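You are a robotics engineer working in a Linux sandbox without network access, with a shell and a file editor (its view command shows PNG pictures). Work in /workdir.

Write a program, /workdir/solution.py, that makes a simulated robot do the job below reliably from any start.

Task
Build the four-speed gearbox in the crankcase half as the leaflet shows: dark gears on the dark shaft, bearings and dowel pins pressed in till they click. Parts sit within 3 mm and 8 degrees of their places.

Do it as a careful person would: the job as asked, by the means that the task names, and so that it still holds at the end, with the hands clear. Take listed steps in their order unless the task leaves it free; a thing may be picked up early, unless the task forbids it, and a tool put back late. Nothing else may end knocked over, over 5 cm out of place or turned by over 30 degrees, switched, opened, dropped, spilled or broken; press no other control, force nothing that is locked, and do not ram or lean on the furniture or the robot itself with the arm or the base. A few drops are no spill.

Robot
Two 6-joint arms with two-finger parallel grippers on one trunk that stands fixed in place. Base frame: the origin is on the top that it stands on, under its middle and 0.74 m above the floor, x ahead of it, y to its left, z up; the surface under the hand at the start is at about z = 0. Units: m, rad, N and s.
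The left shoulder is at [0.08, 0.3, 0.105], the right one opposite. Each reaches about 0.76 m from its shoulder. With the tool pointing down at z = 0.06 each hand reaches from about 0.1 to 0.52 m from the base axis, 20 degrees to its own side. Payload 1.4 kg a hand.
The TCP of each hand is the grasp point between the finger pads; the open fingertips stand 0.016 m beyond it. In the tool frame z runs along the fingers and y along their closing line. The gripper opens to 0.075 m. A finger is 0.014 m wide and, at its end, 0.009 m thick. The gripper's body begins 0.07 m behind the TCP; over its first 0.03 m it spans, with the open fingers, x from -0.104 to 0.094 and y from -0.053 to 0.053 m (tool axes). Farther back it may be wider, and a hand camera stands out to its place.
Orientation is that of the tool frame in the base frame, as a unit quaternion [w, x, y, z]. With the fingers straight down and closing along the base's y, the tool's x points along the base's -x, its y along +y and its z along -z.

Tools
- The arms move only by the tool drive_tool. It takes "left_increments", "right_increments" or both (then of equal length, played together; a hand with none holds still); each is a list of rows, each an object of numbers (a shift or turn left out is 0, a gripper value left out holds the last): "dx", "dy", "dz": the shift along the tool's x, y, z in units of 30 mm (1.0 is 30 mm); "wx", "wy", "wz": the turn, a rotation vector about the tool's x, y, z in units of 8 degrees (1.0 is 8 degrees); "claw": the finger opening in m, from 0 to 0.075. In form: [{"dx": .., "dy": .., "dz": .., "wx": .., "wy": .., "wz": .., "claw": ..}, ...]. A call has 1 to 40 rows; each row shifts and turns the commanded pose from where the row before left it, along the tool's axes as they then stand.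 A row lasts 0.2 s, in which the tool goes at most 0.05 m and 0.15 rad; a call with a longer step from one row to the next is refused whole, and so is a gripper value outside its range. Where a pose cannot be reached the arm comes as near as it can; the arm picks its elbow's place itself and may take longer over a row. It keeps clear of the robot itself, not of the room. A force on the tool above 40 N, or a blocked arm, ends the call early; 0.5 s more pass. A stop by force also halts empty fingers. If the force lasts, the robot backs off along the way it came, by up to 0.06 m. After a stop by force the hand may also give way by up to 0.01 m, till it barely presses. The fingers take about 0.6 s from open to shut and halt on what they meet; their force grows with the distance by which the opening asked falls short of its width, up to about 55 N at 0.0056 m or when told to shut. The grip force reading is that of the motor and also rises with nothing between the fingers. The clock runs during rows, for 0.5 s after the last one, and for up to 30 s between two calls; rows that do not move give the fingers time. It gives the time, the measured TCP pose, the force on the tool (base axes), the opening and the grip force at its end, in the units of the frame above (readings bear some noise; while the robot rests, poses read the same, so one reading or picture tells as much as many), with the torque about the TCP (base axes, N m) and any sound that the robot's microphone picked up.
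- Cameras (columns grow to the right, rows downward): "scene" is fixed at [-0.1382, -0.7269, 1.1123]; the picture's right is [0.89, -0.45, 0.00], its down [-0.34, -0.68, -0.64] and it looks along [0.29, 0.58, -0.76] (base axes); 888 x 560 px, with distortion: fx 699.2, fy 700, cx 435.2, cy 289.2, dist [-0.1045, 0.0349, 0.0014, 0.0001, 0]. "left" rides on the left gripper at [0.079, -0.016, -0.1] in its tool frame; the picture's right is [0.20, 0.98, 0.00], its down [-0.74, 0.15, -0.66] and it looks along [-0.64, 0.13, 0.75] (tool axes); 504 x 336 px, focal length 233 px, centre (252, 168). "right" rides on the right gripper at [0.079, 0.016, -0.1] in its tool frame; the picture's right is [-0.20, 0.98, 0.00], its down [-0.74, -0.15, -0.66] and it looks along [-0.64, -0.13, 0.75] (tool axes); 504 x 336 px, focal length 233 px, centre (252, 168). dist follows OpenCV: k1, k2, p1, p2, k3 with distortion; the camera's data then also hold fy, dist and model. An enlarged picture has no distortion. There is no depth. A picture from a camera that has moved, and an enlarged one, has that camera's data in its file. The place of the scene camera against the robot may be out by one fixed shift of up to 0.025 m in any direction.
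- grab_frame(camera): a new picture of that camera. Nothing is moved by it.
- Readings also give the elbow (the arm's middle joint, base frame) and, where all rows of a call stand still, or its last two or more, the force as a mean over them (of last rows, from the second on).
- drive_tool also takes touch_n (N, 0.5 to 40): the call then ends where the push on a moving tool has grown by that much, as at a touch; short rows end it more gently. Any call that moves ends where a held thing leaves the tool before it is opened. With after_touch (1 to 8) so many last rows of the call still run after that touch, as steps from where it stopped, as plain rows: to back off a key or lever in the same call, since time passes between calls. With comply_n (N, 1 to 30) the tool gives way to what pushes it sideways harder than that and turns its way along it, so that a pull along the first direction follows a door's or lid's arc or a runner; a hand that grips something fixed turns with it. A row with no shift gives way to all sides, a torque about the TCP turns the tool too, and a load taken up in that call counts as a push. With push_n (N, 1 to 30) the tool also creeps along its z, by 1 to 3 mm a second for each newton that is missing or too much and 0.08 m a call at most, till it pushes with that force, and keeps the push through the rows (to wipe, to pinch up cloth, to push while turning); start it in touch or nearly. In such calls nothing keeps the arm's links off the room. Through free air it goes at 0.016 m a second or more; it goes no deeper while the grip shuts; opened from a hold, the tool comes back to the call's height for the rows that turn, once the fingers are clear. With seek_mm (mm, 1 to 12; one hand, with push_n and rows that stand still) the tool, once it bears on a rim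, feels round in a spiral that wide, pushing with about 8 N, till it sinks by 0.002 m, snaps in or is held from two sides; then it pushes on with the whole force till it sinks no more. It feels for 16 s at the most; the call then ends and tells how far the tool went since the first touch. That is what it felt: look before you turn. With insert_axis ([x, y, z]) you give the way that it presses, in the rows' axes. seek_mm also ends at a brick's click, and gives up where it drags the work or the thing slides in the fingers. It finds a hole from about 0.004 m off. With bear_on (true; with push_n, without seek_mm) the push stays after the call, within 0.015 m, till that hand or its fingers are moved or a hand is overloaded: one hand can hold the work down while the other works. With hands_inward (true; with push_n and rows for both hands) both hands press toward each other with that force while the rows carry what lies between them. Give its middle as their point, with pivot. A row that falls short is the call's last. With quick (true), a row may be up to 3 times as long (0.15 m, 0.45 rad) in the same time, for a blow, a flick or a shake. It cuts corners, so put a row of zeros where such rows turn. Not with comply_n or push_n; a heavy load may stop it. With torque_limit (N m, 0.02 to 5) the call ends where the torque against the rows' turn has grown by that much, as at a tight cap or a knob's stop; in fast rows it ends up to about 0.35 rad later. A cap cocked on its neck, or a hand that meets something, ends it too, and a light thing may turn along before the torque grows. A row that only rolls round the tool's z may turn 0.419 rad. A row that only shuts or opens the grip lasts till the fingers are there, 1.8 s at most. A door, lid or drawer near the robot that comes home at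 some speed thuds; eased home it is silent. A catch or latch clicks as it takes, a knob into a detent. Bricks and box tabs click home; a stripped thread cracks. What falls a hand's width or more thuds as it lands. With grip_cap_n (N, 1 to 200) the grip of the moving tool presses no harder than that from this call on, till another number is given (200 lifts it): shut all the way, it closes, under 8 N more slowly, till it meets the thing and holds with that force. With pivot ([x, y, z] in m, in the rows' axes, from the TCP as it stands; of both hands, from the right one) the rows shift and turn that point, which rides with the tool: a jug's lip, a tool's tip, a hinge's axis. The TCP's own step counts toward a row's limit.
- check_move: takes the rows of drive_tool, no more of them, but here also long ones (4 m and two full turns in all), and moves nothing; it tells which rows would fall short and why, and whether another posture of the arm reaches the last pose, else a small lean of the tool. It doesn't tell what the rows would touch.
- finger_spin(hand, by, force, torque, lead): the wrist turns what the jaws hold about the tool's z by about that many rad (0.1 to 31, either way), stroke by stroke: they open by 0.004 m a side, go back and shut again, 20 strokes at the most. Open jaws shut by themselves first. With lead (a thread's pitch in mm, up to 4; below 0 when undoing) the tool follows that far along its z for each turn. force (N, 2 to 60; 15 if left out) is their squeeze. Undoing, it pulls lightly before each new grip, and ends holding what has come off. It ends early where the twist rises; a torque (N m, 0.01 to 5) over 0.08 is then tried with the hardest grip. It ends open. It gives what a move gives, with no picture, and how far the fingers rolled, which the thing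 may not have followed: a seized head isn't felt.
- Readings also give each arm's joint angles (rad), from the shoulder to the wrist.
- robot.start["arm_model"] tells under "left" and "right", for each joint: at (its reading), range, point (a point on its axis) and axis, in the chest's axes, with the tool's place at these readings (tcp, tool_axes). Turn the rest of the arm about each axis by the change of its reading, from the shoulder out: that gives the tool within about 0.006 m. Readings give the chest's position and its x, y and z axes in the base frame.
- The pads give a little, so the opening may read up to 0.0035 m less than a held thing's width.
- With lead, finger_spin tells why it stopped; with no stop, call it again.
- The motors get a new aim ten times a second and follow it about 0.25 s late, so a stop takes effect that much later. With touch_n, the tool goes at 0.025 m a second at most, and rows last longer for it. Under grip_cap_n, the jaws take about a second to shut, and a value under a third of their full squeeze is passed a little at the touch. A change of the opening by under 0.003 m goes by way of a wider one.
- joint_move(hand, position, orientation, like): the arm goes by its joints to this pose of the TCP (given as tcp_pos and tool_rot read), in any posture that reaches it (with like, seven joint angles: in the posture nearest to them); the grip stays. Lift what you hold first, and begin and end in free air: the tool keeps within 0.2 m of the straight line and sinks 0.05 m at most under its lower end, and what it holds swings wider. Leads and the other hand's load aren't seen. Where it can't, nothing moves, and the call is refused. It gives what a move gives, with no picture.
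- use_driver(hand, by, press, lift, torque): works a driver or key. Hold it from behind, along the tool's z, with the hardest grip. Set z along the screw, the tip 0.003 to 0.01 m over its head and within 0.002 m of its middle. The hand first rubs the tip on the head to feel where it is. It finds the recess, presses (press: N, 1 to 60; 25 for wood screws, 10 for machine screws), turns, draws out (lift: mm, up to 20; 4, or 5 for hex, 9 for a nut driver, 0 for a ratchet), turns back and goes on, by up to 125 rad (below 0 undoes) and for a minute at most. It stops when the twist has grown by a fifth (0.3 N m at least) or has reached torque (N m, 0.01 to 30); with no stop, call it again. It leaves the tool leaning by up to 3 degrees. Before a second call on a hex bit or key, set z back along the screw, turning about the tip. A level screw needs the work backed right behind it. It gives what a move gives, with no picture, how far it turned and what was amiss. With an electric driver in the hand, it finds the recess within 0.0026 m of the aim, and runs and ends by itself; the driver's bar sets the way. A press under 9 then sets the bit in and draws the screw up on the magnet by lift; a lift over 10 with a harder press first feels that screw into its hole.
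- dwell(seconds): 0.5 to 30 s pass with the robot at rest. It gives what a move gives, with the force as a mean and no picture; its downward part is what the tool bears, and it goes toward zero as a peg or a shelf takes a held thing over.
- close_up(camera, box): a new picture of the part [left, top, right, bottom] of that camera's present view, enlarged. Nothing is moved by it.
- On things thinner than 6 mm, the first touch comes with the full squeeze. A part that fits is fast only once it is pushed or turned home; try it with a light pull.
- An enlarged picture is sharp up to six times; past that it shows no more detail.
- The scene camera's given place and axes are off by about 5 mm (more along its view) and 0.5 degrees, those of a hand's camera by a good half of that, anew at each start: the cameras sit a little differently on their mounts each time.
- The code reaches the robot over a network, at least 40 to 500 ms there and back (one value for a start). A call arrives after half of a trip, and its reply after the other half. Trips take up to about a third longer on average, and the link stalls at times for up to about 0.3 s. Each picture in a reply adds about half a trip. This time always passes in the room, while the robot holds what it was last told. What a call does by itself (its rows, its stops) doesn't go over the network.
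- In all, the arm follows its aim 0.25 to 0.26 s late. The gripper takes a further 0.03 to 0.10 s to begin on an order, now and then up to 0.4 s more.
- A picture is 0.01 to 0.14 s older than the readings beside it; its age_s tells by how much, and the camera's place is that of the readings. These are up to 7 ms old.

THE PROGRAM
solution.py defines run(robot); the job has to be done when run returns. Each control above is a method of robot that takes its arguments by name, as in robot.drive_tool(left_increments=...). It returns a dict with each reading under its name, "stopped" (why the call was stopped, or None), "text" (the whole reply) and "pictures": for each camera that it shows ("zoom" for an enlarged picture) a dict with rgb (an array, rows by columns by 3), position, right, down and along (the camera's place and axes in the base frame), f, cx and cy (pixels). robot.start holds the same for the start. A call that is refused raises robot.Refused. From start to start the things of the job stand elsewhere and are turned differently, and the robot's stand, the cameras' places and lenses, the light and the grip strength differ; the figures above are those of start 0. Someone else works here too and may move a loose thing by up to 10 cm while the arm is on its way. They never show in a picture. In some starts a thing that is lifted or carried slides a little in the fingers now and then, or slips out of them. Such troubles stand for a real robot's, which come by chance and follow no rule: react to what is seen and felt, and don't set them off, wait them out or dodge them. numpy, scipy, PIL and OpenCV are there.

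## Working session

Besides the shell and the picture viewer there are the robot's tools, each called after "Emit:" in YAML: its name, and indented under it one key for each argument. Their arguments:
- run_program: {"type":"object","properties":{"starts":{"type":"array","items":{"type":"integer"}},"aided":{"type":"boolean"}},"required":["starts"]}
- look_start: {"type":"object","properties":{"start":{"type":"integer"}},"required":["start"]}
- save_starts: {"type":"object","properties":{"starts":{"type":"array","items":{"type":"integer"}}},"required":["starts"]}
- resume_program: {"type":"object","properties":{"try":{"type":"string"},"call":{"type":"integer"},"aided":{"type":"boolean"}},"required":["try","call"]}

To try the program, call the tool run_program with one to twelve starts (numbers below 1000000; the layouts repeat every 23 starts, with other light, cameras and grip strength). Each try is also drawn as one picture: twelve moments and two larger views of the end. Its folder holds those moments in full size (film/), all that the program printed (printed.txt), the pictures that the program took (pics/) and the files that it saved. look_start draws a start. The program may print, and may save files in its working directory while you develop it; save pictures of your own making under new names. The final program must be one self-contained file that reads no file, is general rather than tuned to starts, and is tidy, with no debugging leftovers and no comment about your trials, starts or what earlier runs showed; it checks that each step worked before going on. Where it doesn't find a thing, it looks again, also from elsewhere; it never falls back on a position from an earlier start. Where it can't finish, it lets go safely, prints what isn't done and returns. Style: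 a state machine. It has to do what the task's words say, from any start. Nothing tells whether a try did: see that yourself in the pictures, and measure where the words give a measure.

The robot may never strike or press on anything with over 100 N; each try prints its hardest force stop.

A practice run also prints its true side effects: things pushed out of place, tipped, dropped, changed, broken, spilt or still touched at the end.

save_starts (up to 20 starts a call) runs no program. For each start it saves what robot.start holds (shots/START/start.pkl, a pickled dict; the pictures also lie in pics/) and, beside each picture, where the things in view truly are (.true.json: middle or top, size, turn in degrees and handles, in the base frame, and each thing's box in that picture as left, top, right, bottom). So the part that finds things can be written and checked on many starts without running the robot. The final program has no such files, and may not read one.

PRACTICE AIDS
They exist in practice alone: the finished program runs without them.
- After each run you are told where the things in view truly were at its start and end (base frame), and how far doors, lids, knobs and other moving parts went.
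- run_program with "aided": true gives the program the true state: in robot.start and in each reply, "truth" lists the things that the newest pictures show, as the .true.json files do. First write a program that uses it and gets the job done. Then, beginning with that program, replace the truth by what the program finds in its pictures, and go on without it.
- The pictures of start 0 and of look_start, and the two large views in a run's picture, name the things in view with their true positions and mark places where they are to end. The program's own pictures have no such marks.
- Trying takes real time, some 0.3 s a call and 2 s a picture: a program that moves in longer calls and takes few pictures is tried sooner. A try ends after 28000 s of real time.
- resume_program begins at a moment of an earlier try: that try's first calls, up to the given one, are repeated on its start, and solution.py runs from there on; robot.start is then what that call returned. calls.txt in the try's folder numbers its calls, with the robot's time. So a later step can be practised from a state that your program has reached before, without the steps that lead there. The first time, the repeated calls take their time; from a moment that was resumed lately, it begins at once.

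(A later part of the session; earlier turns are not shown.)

```bash
cd /workdir && ls -la . src dev runs && wc -l src/*.py dev/*.py
```

```text
.:
total 132
drwxr-xr-x  9 agent agent  4096 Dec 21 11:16 .
drwxr-xr-x 22 root  root   4096 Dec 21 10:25 ..
drwxr-xr-x  2 agent agent  4096 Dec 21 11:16 __pycache__
drwxr-xr-x  2 agent agent  4096 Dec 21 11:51 dev
drwxr-xr-x  2 agent agent  4096 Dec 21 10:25 pics
drwxr-xr-x 22 agent agent  4096 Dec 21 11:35 runs
drwxr-xr-x 14 agent agent  4096 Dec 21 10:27 shots
-rw-r--r--  1 agent agent 90952 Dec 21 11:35 solution.py
drwxr-xr-x  2 agent agent  4096 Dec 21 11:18 src
drwxr-xr-x  3 agent agent  4096 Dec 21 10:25 start0

dev:
total 25184
drwxr-xr-x 2 agent agent    4096 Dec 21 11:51 .
drwxr-xr-x 9 agent agent    4096 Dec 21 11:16 ..
-rw-r--r-- 1 agent agent  583561 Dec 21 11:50 a.png
-rw-r--r-- 1 agent agent 4731320 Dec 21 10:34 b.png
-rw-r--r-- 1 agent agent 5083445 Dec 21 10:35 ba0.pkl
-rw-r--r-- 1 agent agent 6580712 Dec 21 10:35 ba1.pkl
-rw-r--r-- 1 agent agent    4460 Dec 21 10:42 ba2.pkl
-rw-r--r-- 1 agent agent    4591 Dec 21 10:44 ba3.pkl
-rw-r--r-- 1 agent agent     501 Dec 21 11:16 build.py
-rw-r--r-- 1 agent agent    2066 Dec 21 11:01 cases.pkl
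-rw-r--r-- 1 agent agent    1279 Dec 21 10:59 common.py
-rw-r--r-- 1 agent agent     696 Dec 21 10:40 data.py
-rw-r--r-- 1 agent agent    1489 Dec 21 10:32 e2.py
-rw-r--r-- 1 agent agent    2372 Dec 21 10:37 e3.py
-rw-r--r-- 1 agent agent    1080 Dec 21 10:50 e4.py
-rw-r--r-- 1 agent agent    1688 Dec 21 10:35 g1.py
-rw-r--r-- 1 agent agent    1779 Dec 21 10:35 g2.py
-rw-r--r-- 1 agent agent    2752 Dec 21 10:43 g3.py
-rw-r--r-- 1 agent agent    1754 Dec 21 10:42 g4.py
-rw-r--r-- 1 agent agent    2278 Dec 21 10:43 g5.py
-rw-r--r-- 1 agent agent    3043 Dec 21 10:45 g6.py
-rw-r--r-- 1 agent agent    1292 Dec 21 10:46 g7.py
-rw-r--r-- 1 agent agent    2834 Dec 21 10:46 g8.py
-rw-r--r-- 1 agent agent    7899 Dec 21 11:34 hooks.py
-rw-r--r-- 1 agent agent     885 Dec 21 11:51 ins.py
-rw-r--r-- 1 agent agent    1002 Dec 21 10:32 k0.py
-rw-r--r-- 1 agent agent     907 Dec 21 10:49 k1.py
-rw-r--r-- 1 agent agent    2175 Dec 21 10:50 k2.py
-rw-r--r-- 1 agent agent     917 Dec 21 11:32 k3.py
-rw-r--r-- 1 agent agent    1173 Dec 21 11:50 k4.py
-rw-r--r-- 1 agent agent 3412989 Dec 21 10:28 leaflet.png
-rw-r--r-- 1 agent agent    4500 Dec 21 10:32 lib0.py
-rw-r--r-- 1 agent agent 4877265 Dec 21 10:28 m1.png
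-rw-r--r-- 1 agent agent    3684 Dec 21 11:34 mock.py
-rw-r--r-- 1 agent agent     736 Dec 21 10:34 mont.py
-rw-r--r-- 1 agent agent    2459 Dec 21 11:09 o1.txt
-rw-r--r-- 1 agent agent    2150 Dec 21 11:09 o2.txt
-rw-r--r-- 1 agent agent  294764 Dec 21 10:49 obs.pkl
-rw-r--r-- 1 agent agent     533 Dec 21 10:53 p1.py
-rw-r--r-- 1 agent agent    1161 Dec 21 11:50 plot.py
-rw-r--r-- 1 agent agent    1019 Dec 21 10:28 rect.py
-rw-r--r-- 1 agent agent    1557 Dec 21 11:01 s1.py
-rw-r--r-- 1 agent agent    1481 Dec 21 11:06 s2.py
-rw-r--r-- 1 agent agent     768 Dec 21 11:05 s3.py
-rw-r--r-- 1 agent agent    1429 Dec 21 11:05 s4.py
-rw-r--r-- 1 agent agent    1444 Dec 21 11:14 s5.py
-rw-r--r-- 1 agent agent     546 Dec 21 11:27 s6.py
-rw-r--r-- 1 agent agent     585 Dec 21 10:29 t1.py
-rw-r--r-- 1 agent agent     847 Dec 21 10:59 t2.py
-rw-r--r-- 1 agent agent     994 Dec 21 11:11 t3.py
-rw-r--r-- 1 agent agent     390 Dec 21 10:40 v1.py
-rw-r--r-- 1 agent agent     241 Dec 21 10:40 v2.py
-rw-r--r-- 1 agent agent    1484 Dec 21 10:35 vis0.py
-rw-r--r-- 1 agent agent    1468 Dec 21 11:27 x1.py

runs:
total 88
drwxr-xr-x 22 agent agent 4096 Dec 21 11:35 .
drwxr-xr-x  9 agent agent 4096 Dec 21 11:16 ..
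drwxr-xr-x  4 agent agent 4096 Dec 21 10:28 002_start0
drwxr-xr-x  4 agent agent 4096 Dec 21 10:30 003_start0
drwxr-xr-x  4 agent agent 4096 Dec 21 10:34 004_start0
drwxr-xr-x  4 agent agent 4096 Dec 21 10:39 005_start0
drwxr-xr-x  4 agent agent 4096 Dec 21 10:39 005_start10
drwxr-xr-x  4 agent agent 4096 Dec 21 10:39 005_start11
drwxr-xr-x  4 agent agent 4096 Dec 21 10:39 005_start2
drwxr-xr-x  4 agent agent 4096 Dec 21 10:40 005_start4
drwxr-xr-x  4 agent agent 4096 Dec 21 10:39 005_start9
drwxr-xr-x  4 agent agent 4096 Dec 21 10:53 006_start0
drwxr-xr-x  4 agent agent 4096 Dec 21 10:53 006_start4
drwxr-xr-x  5 agent agent 4096 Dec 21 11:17 007_start0
drwxr-xr-x  5 agent agent 4096 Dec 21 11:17 007_start2
drwxr-xr-x  5 agent agent 4096 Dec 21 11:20 008_start0
drwxr-xr-x  5 agent agent 4096 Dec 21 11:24 008_start2
drwxr-xr-x  5 agent agent 4096 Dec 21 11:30 009_start0
drwxr-xr-x  5 agent agent 4096 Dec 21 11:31 009_start2
drwxr-xr-x  5 agent agent 4096 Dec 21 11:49 010_start0
drwxr-xr-x  5 agent agent 4096 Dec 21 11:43 010_start2
drwxr-xr-x  5 agent agent 4096 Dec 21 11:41 010_start4

src:
total 100
drwxr-xr-x 2 agent agent  4096 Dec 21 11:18 .
drwxr-xr-x 9 agent agent  4096 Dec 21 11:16 ..
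-rw-r--r-- 1 agent agent  2569 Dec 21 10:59 a_geometry.py
-rw-r--r-- 1 agent agent  6199 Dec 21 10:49 b_shapes.py
-rw-r--r-- 1 agent agent 11918 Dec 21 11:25 c_vision.py
-rw-r--r-- 1 agent agent  7379 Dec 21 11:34 d_parts.py
-rw-r--r-- 1 agent agent 14111 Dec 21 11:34 e_arm.py
-rw-r--r-- 1 agent agent 11704 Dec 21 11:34 f_planner.py
-rw-r--r-- 1 agent agent  7587 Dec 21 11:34 g_search.py
-rw-r--r-- 1 agent agent 21549 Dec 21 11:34 h_job.py
    88 src/a_geometry.py
   121 src/b_shapes.py
   229 src/c_vision.py
   171 src/d_parts.py
   283 src/e_arm.py
   216 src/f_planner.py
   144 src/g_search.py
   471 src/h_job.py
     8 dev/build.py
    16 dev/common.py
    17 dev/data.py
    25 dev/e2.py
    45 dev/e3.py
    21 dev/e4.py
    26 dev/g1.py
    28 dev/g2.py
    43 dev/g3.py
    22 dev/g4.py
    31 dev/g5.py
    45 dev/g6.py
    23 dev/g7.py
    50 dev/g8.py
   126 dev/hooks.py
    14 dev/ins.py
    19 dev/k0.py
    17 dev/k1.py
    31 dev/k2.py
    17 dev/k3.py
    21 dev/k4.py
    84 dev/lib0.py
    56 dev/mock.py
    12 dev/mont.py
     9 dev/p1.py
    15 dev/plot.py
    19 dev/rect.py
    23 dev/s1.py
    23 dev/s2.py
    15 dev/s3.py
    21 dev/s4.py
    19 dev/s5.py
     9 dev/s6.py
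     7 dev/t1.py
    12 dev/t2.py
    15 dev/t3.py
     7 dev/v1.py
     7 dev/v2.py
    27 dev/vis0.py
    22 dev/x1.py
  2770 total
```

```bash
cd /workdir && cat src/a_geometry.py src/b_shapes.py src/d_parts.py
```

```text
"""Builds the four-speed gearbox in the crankcase half, in the leaflet's order."""
from dataclasses import dataclass
from enum import Enum, auto

import cv2
import numpy as np
from scipy.spatial import ConvexHull
from scipy.spatial.transform import Rotation

MM = 0.001
DEG = np.pi / 180
UP = np.array([0.0, 0.0, 1.0])


# ---------------------------------------------------------------- poses

def rotation(vector):
    return cv2.Rodrigues(np.array(vector, float))[0]


def rotation_vector(matrix):
    return Rotation.from_matrix(matrix).as_rotvec()


def pose(position=(0, 0, 0), axes=np.eye(3)):
    result = np.eye(4)
    result[:3, :3], result[:3, 3] = axes, position
    return result


def about(axis, angles):
    """Frames turned about x, y or z (axis 0, 1 or 2), one for each angle."""
    frames = np.tile(np.eye(4), np.shape(angles) + (1, 1))
    i, j = (axis + 1) % 3, (axis + 2) % 3
    frames[..., i, i] = frames[..., j, j] = np.cos(angles)
    frames[..., j, i], frames[..., i, j] = np.sin(angles), -np.sin(angles)
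    return frames


def raised(frames, heights):
    """The frames moved straight up, by one height or by one each."""
    return frames + np.multiply.outer(heights, pose(UP) - np.eye(4))


def inverse(frames):
    return np.linalg.inv(frames)


def apply(frames, points):
    points = np.asarray(points, float)
    shift = frames[..., :3, 3] if points.ndim == 1 else frames[..., None, :3, 3]
    return points @ np.swapaxes(frames[..., :3, :3], -1, -2) + shift


def nudged(frame, twist):
    """The frame shifted and turned along its own axes."""
    return frame @ pose(twist[:3], rotation(twist[3:]))


def twist_between(start, end):
    step = inverse(start) @ end
    return np.r_[step[:3, 3], rotation_vector(step[:3, :3])]


def unit(vectors):
    return vectors / np.maximum(np.linalg.norm(vectors, axis=-1, keepdims=True), 1e-12)


def swing(start, end):
    """The shortest rotation that takes one direction into another."""
    axis = np.cross(start, end)
    return rotation(unit(axis) * np.arctan2(np.linalg.norm(axis), start @ end))


def lean(frame):
    """The angle between a frame's z and the vertical."""
    return np.arccos(np.clip(frame[2, 2], -1, 1))


def upright(frame):
    """The frame with its z swung into the vertical."""
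    return pose(frame[:3, 3], swing(frame[:3, 2], UP) @ frame[:3, :3])


def between(start, end, shares):
    """Frames along the straight way from one frame to another."""
    twist = twist_between(start, end)
    return np.array([nudged(start, share * twist) for share in shares])
# ---------------------------------------------------------------- shapes (sizes in mm)

def circle(radius, height, spacing, centre=(0, 0)):
    """Points and tangents round a level circle."""
    count = max(16, int(2 * np.pi * radius / spacing))
    angles = (np.arange(count) + 0.5) * 2 * np.pi / count
    outward = np.stack([np.cos(angles), np.sin(angles), 0 * angles], 1)
    return outward * radius + [*centre, height], np.cross(UP, outward)


def polyline(corners, spacing):
    """Points and tangents evenly spread along a chain of straight lines."""
    corners = np.asarray(corners, float)
    lengths = np.r_[0, np.cumsum(np.linalg.norm(np.diff(corners, axis=0), axis=1))]
    count = max(1, int(round(lengths[-1] / spacing)))
    stations = (np.arange(count) + 0.5) * lengths[-1] / count
    index = np.searchsorted(lengths, stations) - 1
    tangents = unit(corners[index + 1] - corners[index])
    return corners[index] + tangents * (stations - lengths[index])[:, None], tangents


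def joined(curves):
    return np.vstack([points for points, _ in curves]), np.vstack([tangents for _, tangents in curves])


class Convex:
    """The convex hull of some points."""

    def __init__(self, corners):
        self.corners = np.asarray(corners, float) * MM
        self.planes = np.unique(ConvexHull(self.corners).equations.round(7), axis=0)

    def distance(self, points):
        return (points @ self.planes[:, :3].T + self.planes[:, 3]).max(-1)

    def hides(self, points, eye, margin):
        height = points @ self.planes[:, :3].T + self.planes[:, 3] - margin
        rate = (eye - points) @ self.planes[:, :3].T
        crossing = -height / np.where(np.abs(rate) < 1e-12, 1e-12, rate)
        enter = np.where(rate < 0, crossing, 0).max(1)
        leave = np.where(rate >= 0, crossing, 1).min(1)
        return np.maximum(enter, 0) < np.minimum(leave, 1)


class Turned:
    """A body of revolution, from its profile (radius, height) taken from the top inside outward and down."""
    grain = 0.6 * MM

    def __init__(self, profile, teeth=0, face=0.0, spacing=2.0):
        self.profile = np.array(profile, float) * MM
        self.teeth, self.face, self.spacing = teeth, face * MM, spacing * MM
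        self.radius, self.height = self.profile.max(0)
        self.middle = np.array([0, 0, self.height / 2])
        self.drums = [(r0, z1, z0) for (r0, z0), (r1, z1) in zip(self.profile, self.profile[1:])
                      if r0 == r1 and z0 > z1]
        steps = unit(np.diff(self.profile, axis=0))
        normals = np.stack([-steps[:, 1], steps[:, 0]], 1)
        self.rims = []
        for index, (radius, height) in enumerate(self.profile):
            if radius > 0 and not (teeth and radius == self.radius):
                self.rims.append((*circle(radius, height, self.spacing), normals[max(index - 1, 0):index + 1]))
        self.flanks = self.tooth_flanks() if teeth else None

    def tooth_flanks(self):
        pitch, flanks = 2 * np.pi / self.teeth, []
        for tooth in range(self.teeth):
            for side in (-1, 1):
                ends = [(self.radius - 3.0 * MM, 0.34), (self.radius, 0.10)]
                flanks.append(polyline([(radius * np.cos((tooth + side * share) * pitch),
                                         radius * np.sin((tooth + side * share) * pitch), self.face)
                                        for radius, share in ends], self.spacing))
        return joined(flanks)

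    def edges(self, eye):
        curves = []
        for points, tangents, normals in self.rims:
            sight = unit(eye - points)
            facing = (sight * np.cross(tangents, UP)).sum(1)[:, None] * normals[:, 0] + sight[:, 2:] * normals[:, 1]
            keep = facing.max(1) > 0.05
            curves.append((points[keep], tangents[keep]))
        for radius, low, high in self.drums:
            if high - low > 4 * MM and np.hypot(*eye[:2]) > radius and not (self.teeth and radius == self.radius):
                for side in (-1, 1):
                    angle = np.arctan2(eye[1], eye[0]) + side * np.arccos(radius / np.hypot(*eye[:2]))
                    foot = radius * np.array([np.cos(angle), np.sin(angle), 0])
                    curves.append(polyline([foot + low * UP, foot + high * UP], 0.75 * self.spacing))
        if self.teeth:
            curves.append(self.flanks)
        points, tangents = joined(curves)
        keep = ~self.hides(points, eye, -0.15 * MM)
        return points[keep], tangents[keep]

    def hides(self, points, eye, margin):
        ray = eye - points
        a, b = (ray[:, :2] ** 2).sum(1) + 1e-15, (points[:, :2] * ray[:, :2]).sum(1)
        rise = np.where(np.abs(ray[:, 2]) < 1e-9, 1e-9, ray[:, 2])
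        hidden = np.zeros(len(points), bool)
        for radius, low, high in self.drums:
            root = np.sqrt(np.maximum(b * b - a * ((points[:, :2] ** 2).sum(1) - (radius + margin) ** 2), 0))
            t0, t1 = (low - margin - points[:, 2]) / rise, (high + margin - points[:, 2]) / rise
            enter = np.maximum(np.maximum((-b - root) / a, np.minimum(t0, t1)), 0)
            hidden |= enter < np.minimum(np.minimum((-b + root) / a, np.maximum(t0, t1)), 1)
        return hidden


def ring(bore, radius, height, chamfer, marks=(), spacing=2.0):
    """A chamfered ring; marks are the radii of circles that show on its face."""
    top = [(r, height) for r in (bore + chamfer, *marks, radius - chamfer)]
    return Turned([(bore, height - chamfer), *top, (radius, height - chamfer), (radius, chamfer)], spacing=spacing)


def rounded(corners, inset):
    """The outline of a polygon whose corners (x, y, radius) are rounded, moved inward by inset."""
    corners, outline = np.array(corners, float), []
    for before, (x, y, radius), after in zip(np.roll(corners, 1, 0), corners, np.roll(corners, -1, 0)):
        a, b = unit(before[:2] - (x, y)), unit(after[:2] - (x, y))
        half = np.arccos(a @ b) / 2
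        centre = (x, y) + unit(a + b) * radius / np.sin(half)
        angles = np.arctan2(a[0], -a[1]) + np.linspace(0, np.pi - 2 * half, 7)
        outline += list(centre + (radius - inset) * np.stack([np.cos(angles), np.sin(angles)], 1))
    return np.array(outline)
# ---------------------------------------------------------------- the kit (sizes in mm)

def gear(teeth):
    tip = 0.75 * teeth + 1.5
    collar = [(15.2, 10)] if tip > 19 else []
    return Turned([(8.8, 14.24), (9.56, 15), (11.74, 15), (12.45, 13.9), (12.45, 10), *collar, (tip, 10), (tip, 0)],
                  teeth, face=10)


def rod(radius, top, chamfer):
    return [(0, top), (radius - chamfer, top), (radius, top - chamfer)]


def pinion(radius, hub, teeth, spigot):
    tip = 0.75 * teeth + 1.5
    return [(radius, 24), (hub, 24), (hub, 19), (tip, 19), (tip, 9), (spigot, 9), (spigot, 1)]


# Ranges of log(red / green) and log(blue / green).
TINTS = {"grey": (-0.1, 0.17, -0.3, 0.12), "orange": (0.12, 1.2, -0.9, -0.05), "red": (0.4, 2.0, -0.6, 0.15),
         "yellow": (-0.12, 0.33, -2.5, -0.4), "blue": (-1.5, -0.05, 0.15, 1.5), "bronze": (0.1, 0.9, -1.5, -0.42)}


@dataclass
class Kind:
    """A kind of part: the width and fingertip height of its grip, and the circles (radius, height) of its tint."""
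    shape: Turned
    width: float
    grip: float
    tint: str
    marks: list

    def __post_init__(self):
        self.width, self.grip = self.width * MM, self.grip * MM
        self.marks = np.vstack([circle(radius, height, np.inf)[0][::2] for radius, height in self.marks]) * MM


def gear_kind(teeth, tint):
    return Kind(gear(teeth), 1.5 * teeth - 1, 2.5, tint, [(13.9, 10)] if teeth > 20 else [(12.45, 12)])


SHANK = [(5, 35), (5, 60), (5, 85)]
KINDS = {
    "bearing": Kind(ring(7.7, 16, 9, 0.8, marks=(10.0, 13.7)), 32, 3.5, "orange", [(11.85, 9)]),
    "main shaft": Kind(Turned(rod(8.5, 96, 1.4) + pinion(8.5, 10, 14, 7.4), 14, face=19), 17, 76, "grey", SHANK),
    "counter shaft": Kind(Turned(rod(8.5, 96, 1.4) + [(8.5, 9), (7.4, 9), (7.4, 1)]), 17, 76, "grey", SHANK),
    "kick shaft": Kind(Turned(rod(7, 109, 1.3) + pinion(7, 10.4, 22, 6), 22, face=19), 14, 85, "yellow", SHANK),
    "white bright gear": gear_kind(40, "grey"),
    "red bright gear": gear_kind(34, "red"),
    "red dark gear": gear_kind(20, "red"),
    "yellow bright gear": gear_kind(30, "yellow"),
    "yellow dark gear": gear_kind(24, "yellow"),
    "blue bright gear": gear_kind(26, "blue"),
    "blue dark gear": gear_kind(28, "blue"),
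    "spacer ring": Kind(ring(8.8, 13, 10, 0.8), 26, 2.5, "grey", [(10.9, 10)]),
    "bronze bush": Kind(ring(8.8, 12, 14, 0.8), 24, 3, "bronze", [(8.8, 11), (10.4, 14), (12, 8)]),
    "shift drum": Kind(Turned(rod(6, 81, 1.1) + [(6, 69), (15, 69), (16, 68), (16, 9), (6, 9), (6, 1)]), 32, 52,
                       "grey", [(11, 69), (10, 45)]),
    "dowel pin": Kind(Turned(rod(5, 22, 1.2) + [(5, 1.2)], spacing=1.0), 10, 13, "grey", [(2, 22)]),
}
HOLDER_FOOT, HOLDER_PITCH = 6 * MM, 55 * MM
IN_HOLDER = ("main shaft", "counter shaft")


@dataclass(eq=False)
class Part:
    """A part where it was last seen, and how much speaks for it."""
    name: str
    frame: np.ndarray
    evidence: float = 0.0
    brightness: float = 0.0

    @property
    def kind(self):
        return KINDS[self.name]

    @property
    def shape(self):
        return self.kind.shape

    @property
    def place(self):
        return apply(self.frame, self.shape.middle)[:2]


class Case:
    """The crankcase half. Its frame lies on the bench under the counter shaft, with y toward the main shaft."""
    FLOOR, SEAT, RIM, WALL = 26.0, 35.0, 51.0, 4.95
    CORNERS = [(-48.95, -75.85, 27), (54.4, -79.4, 27), (79.6, -1.95, 27), (69.2, 85.6, 27), (-49, 94.1, 27)]
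    HOLES = {"main": (0, 40.5, SEAT, 16.35, 20.35), "counter": (0, 0, SEAT, 16.35, 20.35),
             "kick": (0, -47, SEAT, 6.25, 13), "drum": (48, 28.3, SEAT, 6.25, 13),
             "near pin": (-30, 90.3, RIM, 5.15, 9.5), "far pin": (50.1, -67.7, RIM, 5.15, 9.5)}
    BOARD = (14.3, 7, 81.3, 110, 19)
    middle = np.array([12, 7, 43]) * MM
    grain, teeth = 1.2 * MM, 0

    def __init__(self):
        outer, inner = rounded(self.CORNERS, 0), rounded(self.CORNERS, self.WALL)
        self.hull = Convex([(x, y, z) for x, y in outer for z in (0, self.RIM - 0.8)])
        self.window = Convex([(x, y, z) for x, y in inner for z in (0, 100)])
        self.collars = [(ring(bore, radius, 3, 0.9, spacing=2.5), np.array([x, y, top - 3]) * MM)
                        for x, y, top, bore, radius in self.HOLES.values()]
        loops = [np.c_[line, np.full(len(line), self.RIM)] * MM for line in (outer, inner)]
        points, tangents = joined([polyline(np.vstack([loop, loop[:1]]), 3 * MM) for loop in loops])
        keep = np.all([np.hypot(*(points - foot)[:, :2].T) > collar.radius for collar, foot in self.collars], 0)
        self.rim = points[keep], tangents[keep]
        self.outline = rounded(self.CORNERS, self.WALL / 2)[np.arange(35) % 7 % 3 == 0]

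    def edges(self, eye):
        curves = [self.rim]
        for collar, foot in self.collars:
            points, tangents = collar.edges(eye - foot)
            keep = points[:, 2] > 1.5 * MM
            points = points + foot
            if foot[2] < self.SEAT * MM:
                keep &= self.through_window(points, eye, 0.0)
            else:
                in_wall = (self.hull.distance(points * [1, 1, 0.5]) < 0) & (self.window.distance(points) > 0)
                keep &= ~in_wall | (np.hypot(*(points - foot)[:, :2].T) < 7 * MM)
            curves.append((points[keep], tangents[keep]))
        return joined(curves)

    def through_window(self, points, eye, margin):
        share = (self.RIM * MM - points[:, 2:]) / np.maximum(eye[2] - points[:, 2:], 1e-6)
        return self.window.distance(points + np.maximum(share, 0) * (eye - points)) < -margin

    def hides(self, points, eye, margin):
        open_to_view = self.through_window(points, eye, margin) & (points[:, 2] > (self.SEAT - 1.5) * MM)
        return self.hull.hides(points, eye, margin) & ~open_to_view

    def spot(self, hole, height):
        return pose(np.array([*self.HOLES[hole][:2], height]) * MM)


CASE = Case()


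@dataclass
class Step:
    """One part of the leaflet: the heights of its foot when home and where it first meets its hole or shaft."""
    kind: str
    hole: str
    home: float
    entry: float
    pressed: bool = False

    @property
    def threaded(self):
        return self.entry > Case.RIM

    @property
    def spot(self):
        return CASE.spot(self.hole, self.home)

    @property
    def depth(self):
        return (self.entry - self.home) * MM


def leaflet_steps():
    floor, top = Case.FLOOR, Case.FLOOR + 96
    steps = [Step("bearing", hole, floor, Case.SEAT, pressed=True) for hole in ("main", "counter")]
    steps += [Step(hole + " shaft", hole, floor, Case.SEAT) for hole in ("main", "counter")]
    steps += [Step("white bright gear", "counter", floor + 9, top), Step("kick shaft", "kick", floor, Case.SEAT)]
    for colour, height in (("red", 24), ("yellow", 39), ("blue", 54)):
        steps += [Step(colour + " dark gear", "main", floor + height, top),
                  Step(colour + " bright gear", "counter", floor + height, top)]
    for kind, height in (("spacer ring", 69), ("bronze bush", 79)):
        steps += [Step(kind, hole, floor + height, top) for hole in ("main", "counter")]
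    steps.append(Step("shift drum", "drum", floor, Case.SEAT))
    return steps + [Step("dowel pin", hole, Case.RIM - 10, Case.RIM, pressed=True) for hole in ("near pin", "far pin")]
```

```bash
cd /workdir && cat src/e_arm.py
```

```text
# ---------------------------------------------------------------- the robot

DOWN = about(1, np.pi)
JOINT_LOW = np.array([-2.583, -1.535, 0.035, -1.535, 0.035, -2.059])
JOINT_HIGH = np.array([3.019, 2.059, 3.054, 1.535, 3.106, 2.059])
UPPER_ARM, FOREARM, WRIST, TOOL = 0.264, np.array([0.245, 0, 0.06]), 0.074, np.array([0.044, 0, 0.1662])
WIDEST = 0.075
TIP_BACK, TIP_FRONT, TIP = -6.5 * MM, 5.3 * MM, 16.7 * MM


def shoulder(side):
    return np.array([0.06, 0.3 * side, 0.105])


def links(side, joints):
    """The frames of the upper arm, the forearm, the wrist and the tool."""
    q = np.moveaxis(joints, -1, 0)
    upper = pose(shoulder(side)) @ about(2, -side * q[0]) @ pose([0.02, 0, 0]) @ about(1, q[1])
    fore = upper @ pose(UPPER_ARM * UP) @ about(1, q[2] - np.pi / 2)
    wrist = fore @ pose(FOREARM) @ about(1, q[3] - np.pi / 2) @ pose(-WRIST * UP)
    return upper, fore, wrist, wrist @ about(0, side * (q[4] - np.pi / 2)) @ about(2, side * q[5]) @ DOWN @ pose(TOOL)


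def solve(side, frames):
    """The joint angles for these tool frames; not a number where they are out of reach."""
    x, y, z = np.moveaxis(apply(frames, -TOOL) - shoulder(side), -1, 0)
    yaw = np.arctan2(y, x)
    hand = about(2, -yaw) @ frames @ DOWN
    pitch = np.arctan2(hand[..., 0, 2], hand[..., 2, 2])
    out, up, reach = np.hypot(x, y) - 0.02 + WRIST * np.sin(pitch), z + WRIST * np.cos(pitch), np.linalg.norm(FOREARM)
    cosine = (out ** 2 + up ** 2 - UPPER_ARM ** 2 - reach ** 2) / (2 * UPPER_ARM * reach)
    bend = np.arccos(np.where(np.abs(cosine) <= 1, cosine, np.nan))
    lift = np.arctan2(out, up) - np.arctan2(reach * np.sin(bend), UPPER_ARM + reach * cosine)
    elbow = bend + np.arctan2(FOREARM[2], FOREARM[0])
    return np.stack([-side * yaw, lift, elbow, pitch + np.pi - lift - elbow,
                     np.pi / 2 - side * np.arcsin(np.clip(hand[..., 1, 2], -1, 1)),
                     side * np.arctan2(hand[..., 1, 0], hand[..., 1, 1])], -1)


def joint_room(joints):
    """How far a posture is from the nearest joint limit or from the stretched elbow."""
    room = np.minimum(joints - JOINT_LOW, JOINT_HIGH - joints).min(-1)
    return np.nan_to_num(np.minimum(room, 0.5 * (joints[..., 2] - 0.45)), nan=-1.0)


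class Fingers:
    """The two fingers as the hand camera sees them, in the tool frame."""
    SECTIONS = [(15.3, -5.5, 3.3), (-12, -31, 8), (-45, -75, 22), (-61, -95, 25)]
    middle = np.zeros(3)
    grain, teeth = 0.5 * MM, 0

    def __init__(self, opening):
        self.half = opening / 2 / MM
        self.pieces = [Convex([(x, side * (self.half + y), z) for z, back, thick in pair
                               for x in (back, 5) for y in (0, thick)])
                       for side in (-1, 1) for pair in zip(self.SECTIONS, self.SECTIONS[1:])]

    def edges(self, eye):
        curves = []
        for side in (-1, 1):
            lines = [[(4.7, 3.3, 13.8), (4.7, 8.0, -12), (4.7, 22.1, -45.2)], [(5, 1, 15.3), (5, 2.4, 15.3)]]
            if side * eye[1] < (self.half - 2) * MM:
                lines += [[(3.5, 0, 14.5), (-4.5, 0, 14.5)], [(-9.9, 0, 11.8), (-42, 1.4, -25.2)]]
            if abs(eye[1] - side * self.half * MM) > 2 * MM:
                lines.append([(4.7, 0, 13.8), (4.7, 2.3, -35.2)])
            curves += [polyline((np.array(line) + [0, self.half, 0]) * [MM, side * MM, MM], 1.2 * MM) for line in lines]
        return joined(curves)

    def hides(self, points, eye, margin):
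        return np.any([piece.hides(points, eye, margin) for piece in self.pieces], 0)


class Calibration:
    """Learns from things seen with the hand camera how far the arm truly is from its readings.

    Its values are the joints' offsets and gains, the wrist's sag, the stand's pose and a local rest at the tool."""
    REST = np.array([0, 0.4, 1.3, 1.4, np.pi / 2, 0])
    LOCAL = np.r_[[1.0 * MM] * 3, [0.3 * DEG] * 3]
    SPREAD = np.r_[np.array([0.6, 0.5, 0.5, 2.5, 1.8, 2.5] + [0.5] * 6 + [1.0]) * DEG,
                   np.array([18, 18, 4]) * MM, np.array([0.4, 0.7, 0.4]) * DEG, LOCAL]

    def __init__(self, side):
        self.side, self.values, self.covariance = side, np.zeros(len(self.SPREAD)), np.diag(self.SPREAD ** 2)
        self.learnt_at = None

    def offsets(self, joints, values):
        offsets = values[:6] + values[6:12] * np.sin(joints - self.REST)
        offsets[..., 3] += values[12] * np.sin(joints[..., 1:4].sum(-1))
        return offsets

    def stand(self, values):
        return nudged(pose(shoulder(self.side)), values[13:19]) @ pose(-shoulder(self.side))

    def tool(self, joints, values=None):
        values = self.values if values is None else values
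        return nudged(self.stand(values) @ links(self.side, joints + self.offsets(joints, values))[-1], values[19:])

    def joints(self, frames):
        local = nudged(np.eye(4), self.values[19:])
        true = solve(self.side, inverse(self.stand(self.values)) @ frames @ inverse(local))
        return true - self.offsets(true - self.offsets(true, self.values), self.values)

    def learn(self, joints, seen, expected, noise):
        """A Kalman update: the thing with this pose in the tool frame stands at expected."""
        def miss(values):
            return twist_between(expected, self.tool(joints, values) @ seen)
        if self.learnt_at is not None:
            kept = np.r_[np.ones(19), np.full(6, 0.95 * np.exp(-np.linalg.norm(joints - self.learnt_at) / 0.25))]
            self.values = self.values * kept
            self.covariance = self.covariance * np.outer(kept, kept) + np.diag((1 - kept ** 2) * self.SPREAD ** 2)
        values = self.values
        for _ in range(2):
            slope = np.stack([(miss(values + 1e-6 * step) - miss(values)) / 1e-6 for step in np.eye(len(values))], 1)
            surprise = miss(values) + slope @ (self.values - values)
            total = slope @ self.covariance @ slope.T + noise
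            excess = max(0.0, surprise @ np.linalg.solve(total, surprise) / 12 - 1)
            covariance = self.covariance + np.diag(np.r_[np.zeros(19), excess * self.LOCAL ** 2])
            gain = covariance @ slope.T @ np.linalg.inv(slope @ covariance @ slope.T + noise)
            values = self.values - gain @ surprise
        self.values, self.covariance, self.learnt_at = values, covariance - gain @ slope @ covariance, joints


class Interrupted(Exception):
    """A move ended early."""


class Arm:
    """One arm with its gripper and camera. Frames are in the bench frame, as calibrated so far."""
    DEAD_BAND = np.array([4.5, 16, 9, 10, 9, 7]) * 1e-3
    STIFFNESS = np.array([80, 80, 80, 40, 15, 15.0])
    LEVERS = np.array([0.4, 0.35, 0.35, 0.24, 0.17, 0.05])

    def __init__(self, robot, name):
        self.robot, self.name, self.side = robot, name, 1 if name == "left" else -1
        self.calibration = Calibration(self.side)
        self.clicked = False
        self.note(robot.start)
        self.aim, self.heading = self.joints, np.zeros(6)
        self.lens = View(robot.start["pictures"][name])
        self.stated_mount = inverse(links(self.side, self.joints)[-1]) @ self.lens.pose
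        self.mount = self.stated_mount

    def note(self, reply):
        w, x, y, z = reply[self.name + "_tool_rot"]
        self.joints = solve(self.side, pose(reply[self.name + "_tcp_pos"], Rotation.from_quat([x, y, z, w]).as_matrix()))
        self.opening = reply[self.name + "_gripper_width"]
        self.force = np.array(reply.get(self.name + "_mean force") or reply[self.name + "_wrist_force"])
        self.clicked = self.clicked or "snap" in str(reply.get("heard")) or "click" in str(reply.get("heard"))

    @property
    def tool(self):
        return self.calibration.tool(self.joints)

    @property
    def foot(self):
        return self.calibration.stand(self.calibration.values) @ pose(shoulder(self.side))

    def joints_for(self, frames):
        return self.calibration.joints(frames)

    def send(self, rows, **options):
        reply = self.robot.drive_tool(**{self.name + "_increments": rows}, **options)
        self.note(reply)
        if reply["stopped"]:
            self.aim, self.heading = self.joints, np.zeros(6)
            raise Interrupted(reply["stopped"])

    def command(self, aims, opening=None, rest=0, **options):
        """Takes the commanded pose through these joint postures."""
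        frames = links(self.side, np.array([self.aim, *aims]))[-1]
        rows = []
        for start, end in zip(frames, frames[1:]):
            twist = twist_between(start, end)
            count = int(max(np.linalg.norm(twist[:3]) / 0.049, np.linalg.norm(twist[3:]) / 0.148)) + 1
            stations = between(start, end, np.linspace(0, 1, count + 1))
            for here, there in zip(stations, stations[1:]):
                step = twist_between(here, there) / np.repeat([0.03, 8 * DEG], 3)
                rows.append(dict(zip(("dx", "dy", "dz", "wx", "wy", "wz"), map(float, step))))
        rows += [{} for _ in range(rest)]
        if opening is not None:
            rows[0]["claw"] = float(min(opening, WIDEST))
        self.aim = aims[-1]
        for first in range(0, len(rows), 40):
            self.send(rows[first:first + 40], **options)

    def follow(self, path, opening=None, rest=0, free=True, **options):
        """Drives through joint postures, leading each joint by its friction; free tells that nothing is touched."""
        aims, last = [], self.joints
        for joints in path:
            self.heading = np.clip(self.heading + (joints - last) * self.LEVERS / (0.3 * MM), -1, 1)
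            aims.append(joints + self.DEAD_BAND * self.heading)
            last = joints
        self.command(aims, opening, rest, **options)
        if free:
            self.aim = self.joints + self.DEAD_BAND * self.heading

    def line(self, goal, stride=0.01, **options):
        """Moves the tool straight to a frame."""
        twist = twist_between(self.tool, goal)
        count = int(max(np.linalg.norm(twist[:3]), 0.2 * np.linalg.norm(twist[3:])) / stride) + 1
        path = self.joints_for(between(self.tool, goal, np.arange(1, count + 1) / count))
        if joint_room(path[-1]) < -0.1 or np.isnan(path).any():
            raise Interrupted("out of reach")
        self.follow(np.clip(path, JOINT_LOW + 0.02, JOINT_HIGH - 0.02), **options)

    def miss(self, goal, point):
        return apply(self.tool, point) - apply(goal, point)

    def settle(self, goal, tolerance, point=TIP * UP, tries=6):
        """Nudges the joints till a point of the tool is within tolerance (sideways, up) of where the goal has it."""
        for _ in range(tries):
            miss = self.miss(goal, point)
            if np.hypot(*miss[:2]) < tolerance[0] and abs(miss[2]) < tolerance[1]:
                return True
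            self.line(goal, rest=1)
        return False

    def bear(self, newtons):
        """Stretches the soft joints so that the fingertips press straight down with this force."""
        tips = apply(links(self.side, self.joints + 1e-6 * np.vstack([np.zeros(6), np.eye(6)]))[-1], TIP * UP)
        change = (tips[1:] - tips[0]) / 1e-6 @ (self.force - newtons * UP) / self.STIFFNESS
        self.command(self.aim + np.outer([0.33, 0.67, 1], change), rest=1)

    def ease(self):
        """Takes back what the arm presses with."""
        self.heading = np.zeros(6)
        self.command([self.joints])
        for _ in range(3):
            if np.linalg.norm(self.force) > 5:
                self.bear(0)
        self.aim = self.joints

    def press(self):
        """Presses down ever harder till something clicks; tells whether it did."""
        for newtons in (10, 17, 23, 28, 33):
            if not self.clicked:
                self.bear(newtons)
        self.ease()
        return self.clicked

    def grip(self, opening):
        self.send([{"claw": float(min(opening, WIDEST))}])

    def look(self, points=None):
        """A picture from the hand camera, enlarged round these points if they are given."""
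        self.lens.pose = self.tool @ self.mount
        view = take_picture(self.robot, self.name, self.lens, points)
        self.joints = solve(self.side, view.pose @ inverse(self.stated_mount))
        view.pose, view.blockers = self.tool @ self.mount, [(Fingers(self.opening), self.tool)]
        return view

    def find_fingers(self):
        """Measures where the camera truly sits from the outline of the fingers."""
        for view in (self.lens, self.look()):
            view.pose, view.blockers = self.mount, []
            fit = locate(view, Fingers(self.opening), np.eye(4), [4 * MM] * 3 + [0.3 * DEG] * 3, 8 * MM)
            if fit.quality > 0.55:
                self.mount = inverse(fit.frame) @ self.mount
                return

    def learn(self, views, fit, expected, doubt):
        """Improves the calibration by a fit of a thing known to stand at expected; the views and fit move along."""
        before = self.tool
        noise = np.linalg.inv(fit.information + np.diag([1e3] * 3 + [1.0] * 3)) + np.diag(np.square(doubt))
        self.calibration.learn(self.joints, inverse(before) @ fit.frame, expected, noise)
        change = self.tool @ inverse(before)
        fit.frame = change @ fit.frame
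        for view in views:
            view.pose = change @ view.pose
            view.blockers = [(Fingers(self.opening), self.tool)]


def take_picture(robot, camera, whole, points):
    """The camera's picture, enlarged as far as these points allow; whole is a full view from the same place."""
    if points is not None:
        pixels = np.clip(whole.project(np.asarray(points)), 0, whole.size)
        low, high = pixels.min(0), pixels.max(0)
        share = max(((high - low) / whole.size).max(), 1 / 6)
        if share < 0.9:
            corner = np.clip((low + high - share * whole.size) / 2, 0, (1 - share) * whole.size)
            box = [int(round(value)) for value in (*corner, *(corner + share * whole.size))]
            return View(robot.close_up(camera=camera, box=box)["pictures"]["zoom"])
    return View(robot.grab_frame(camera=camera)["pictures"][camera])
```

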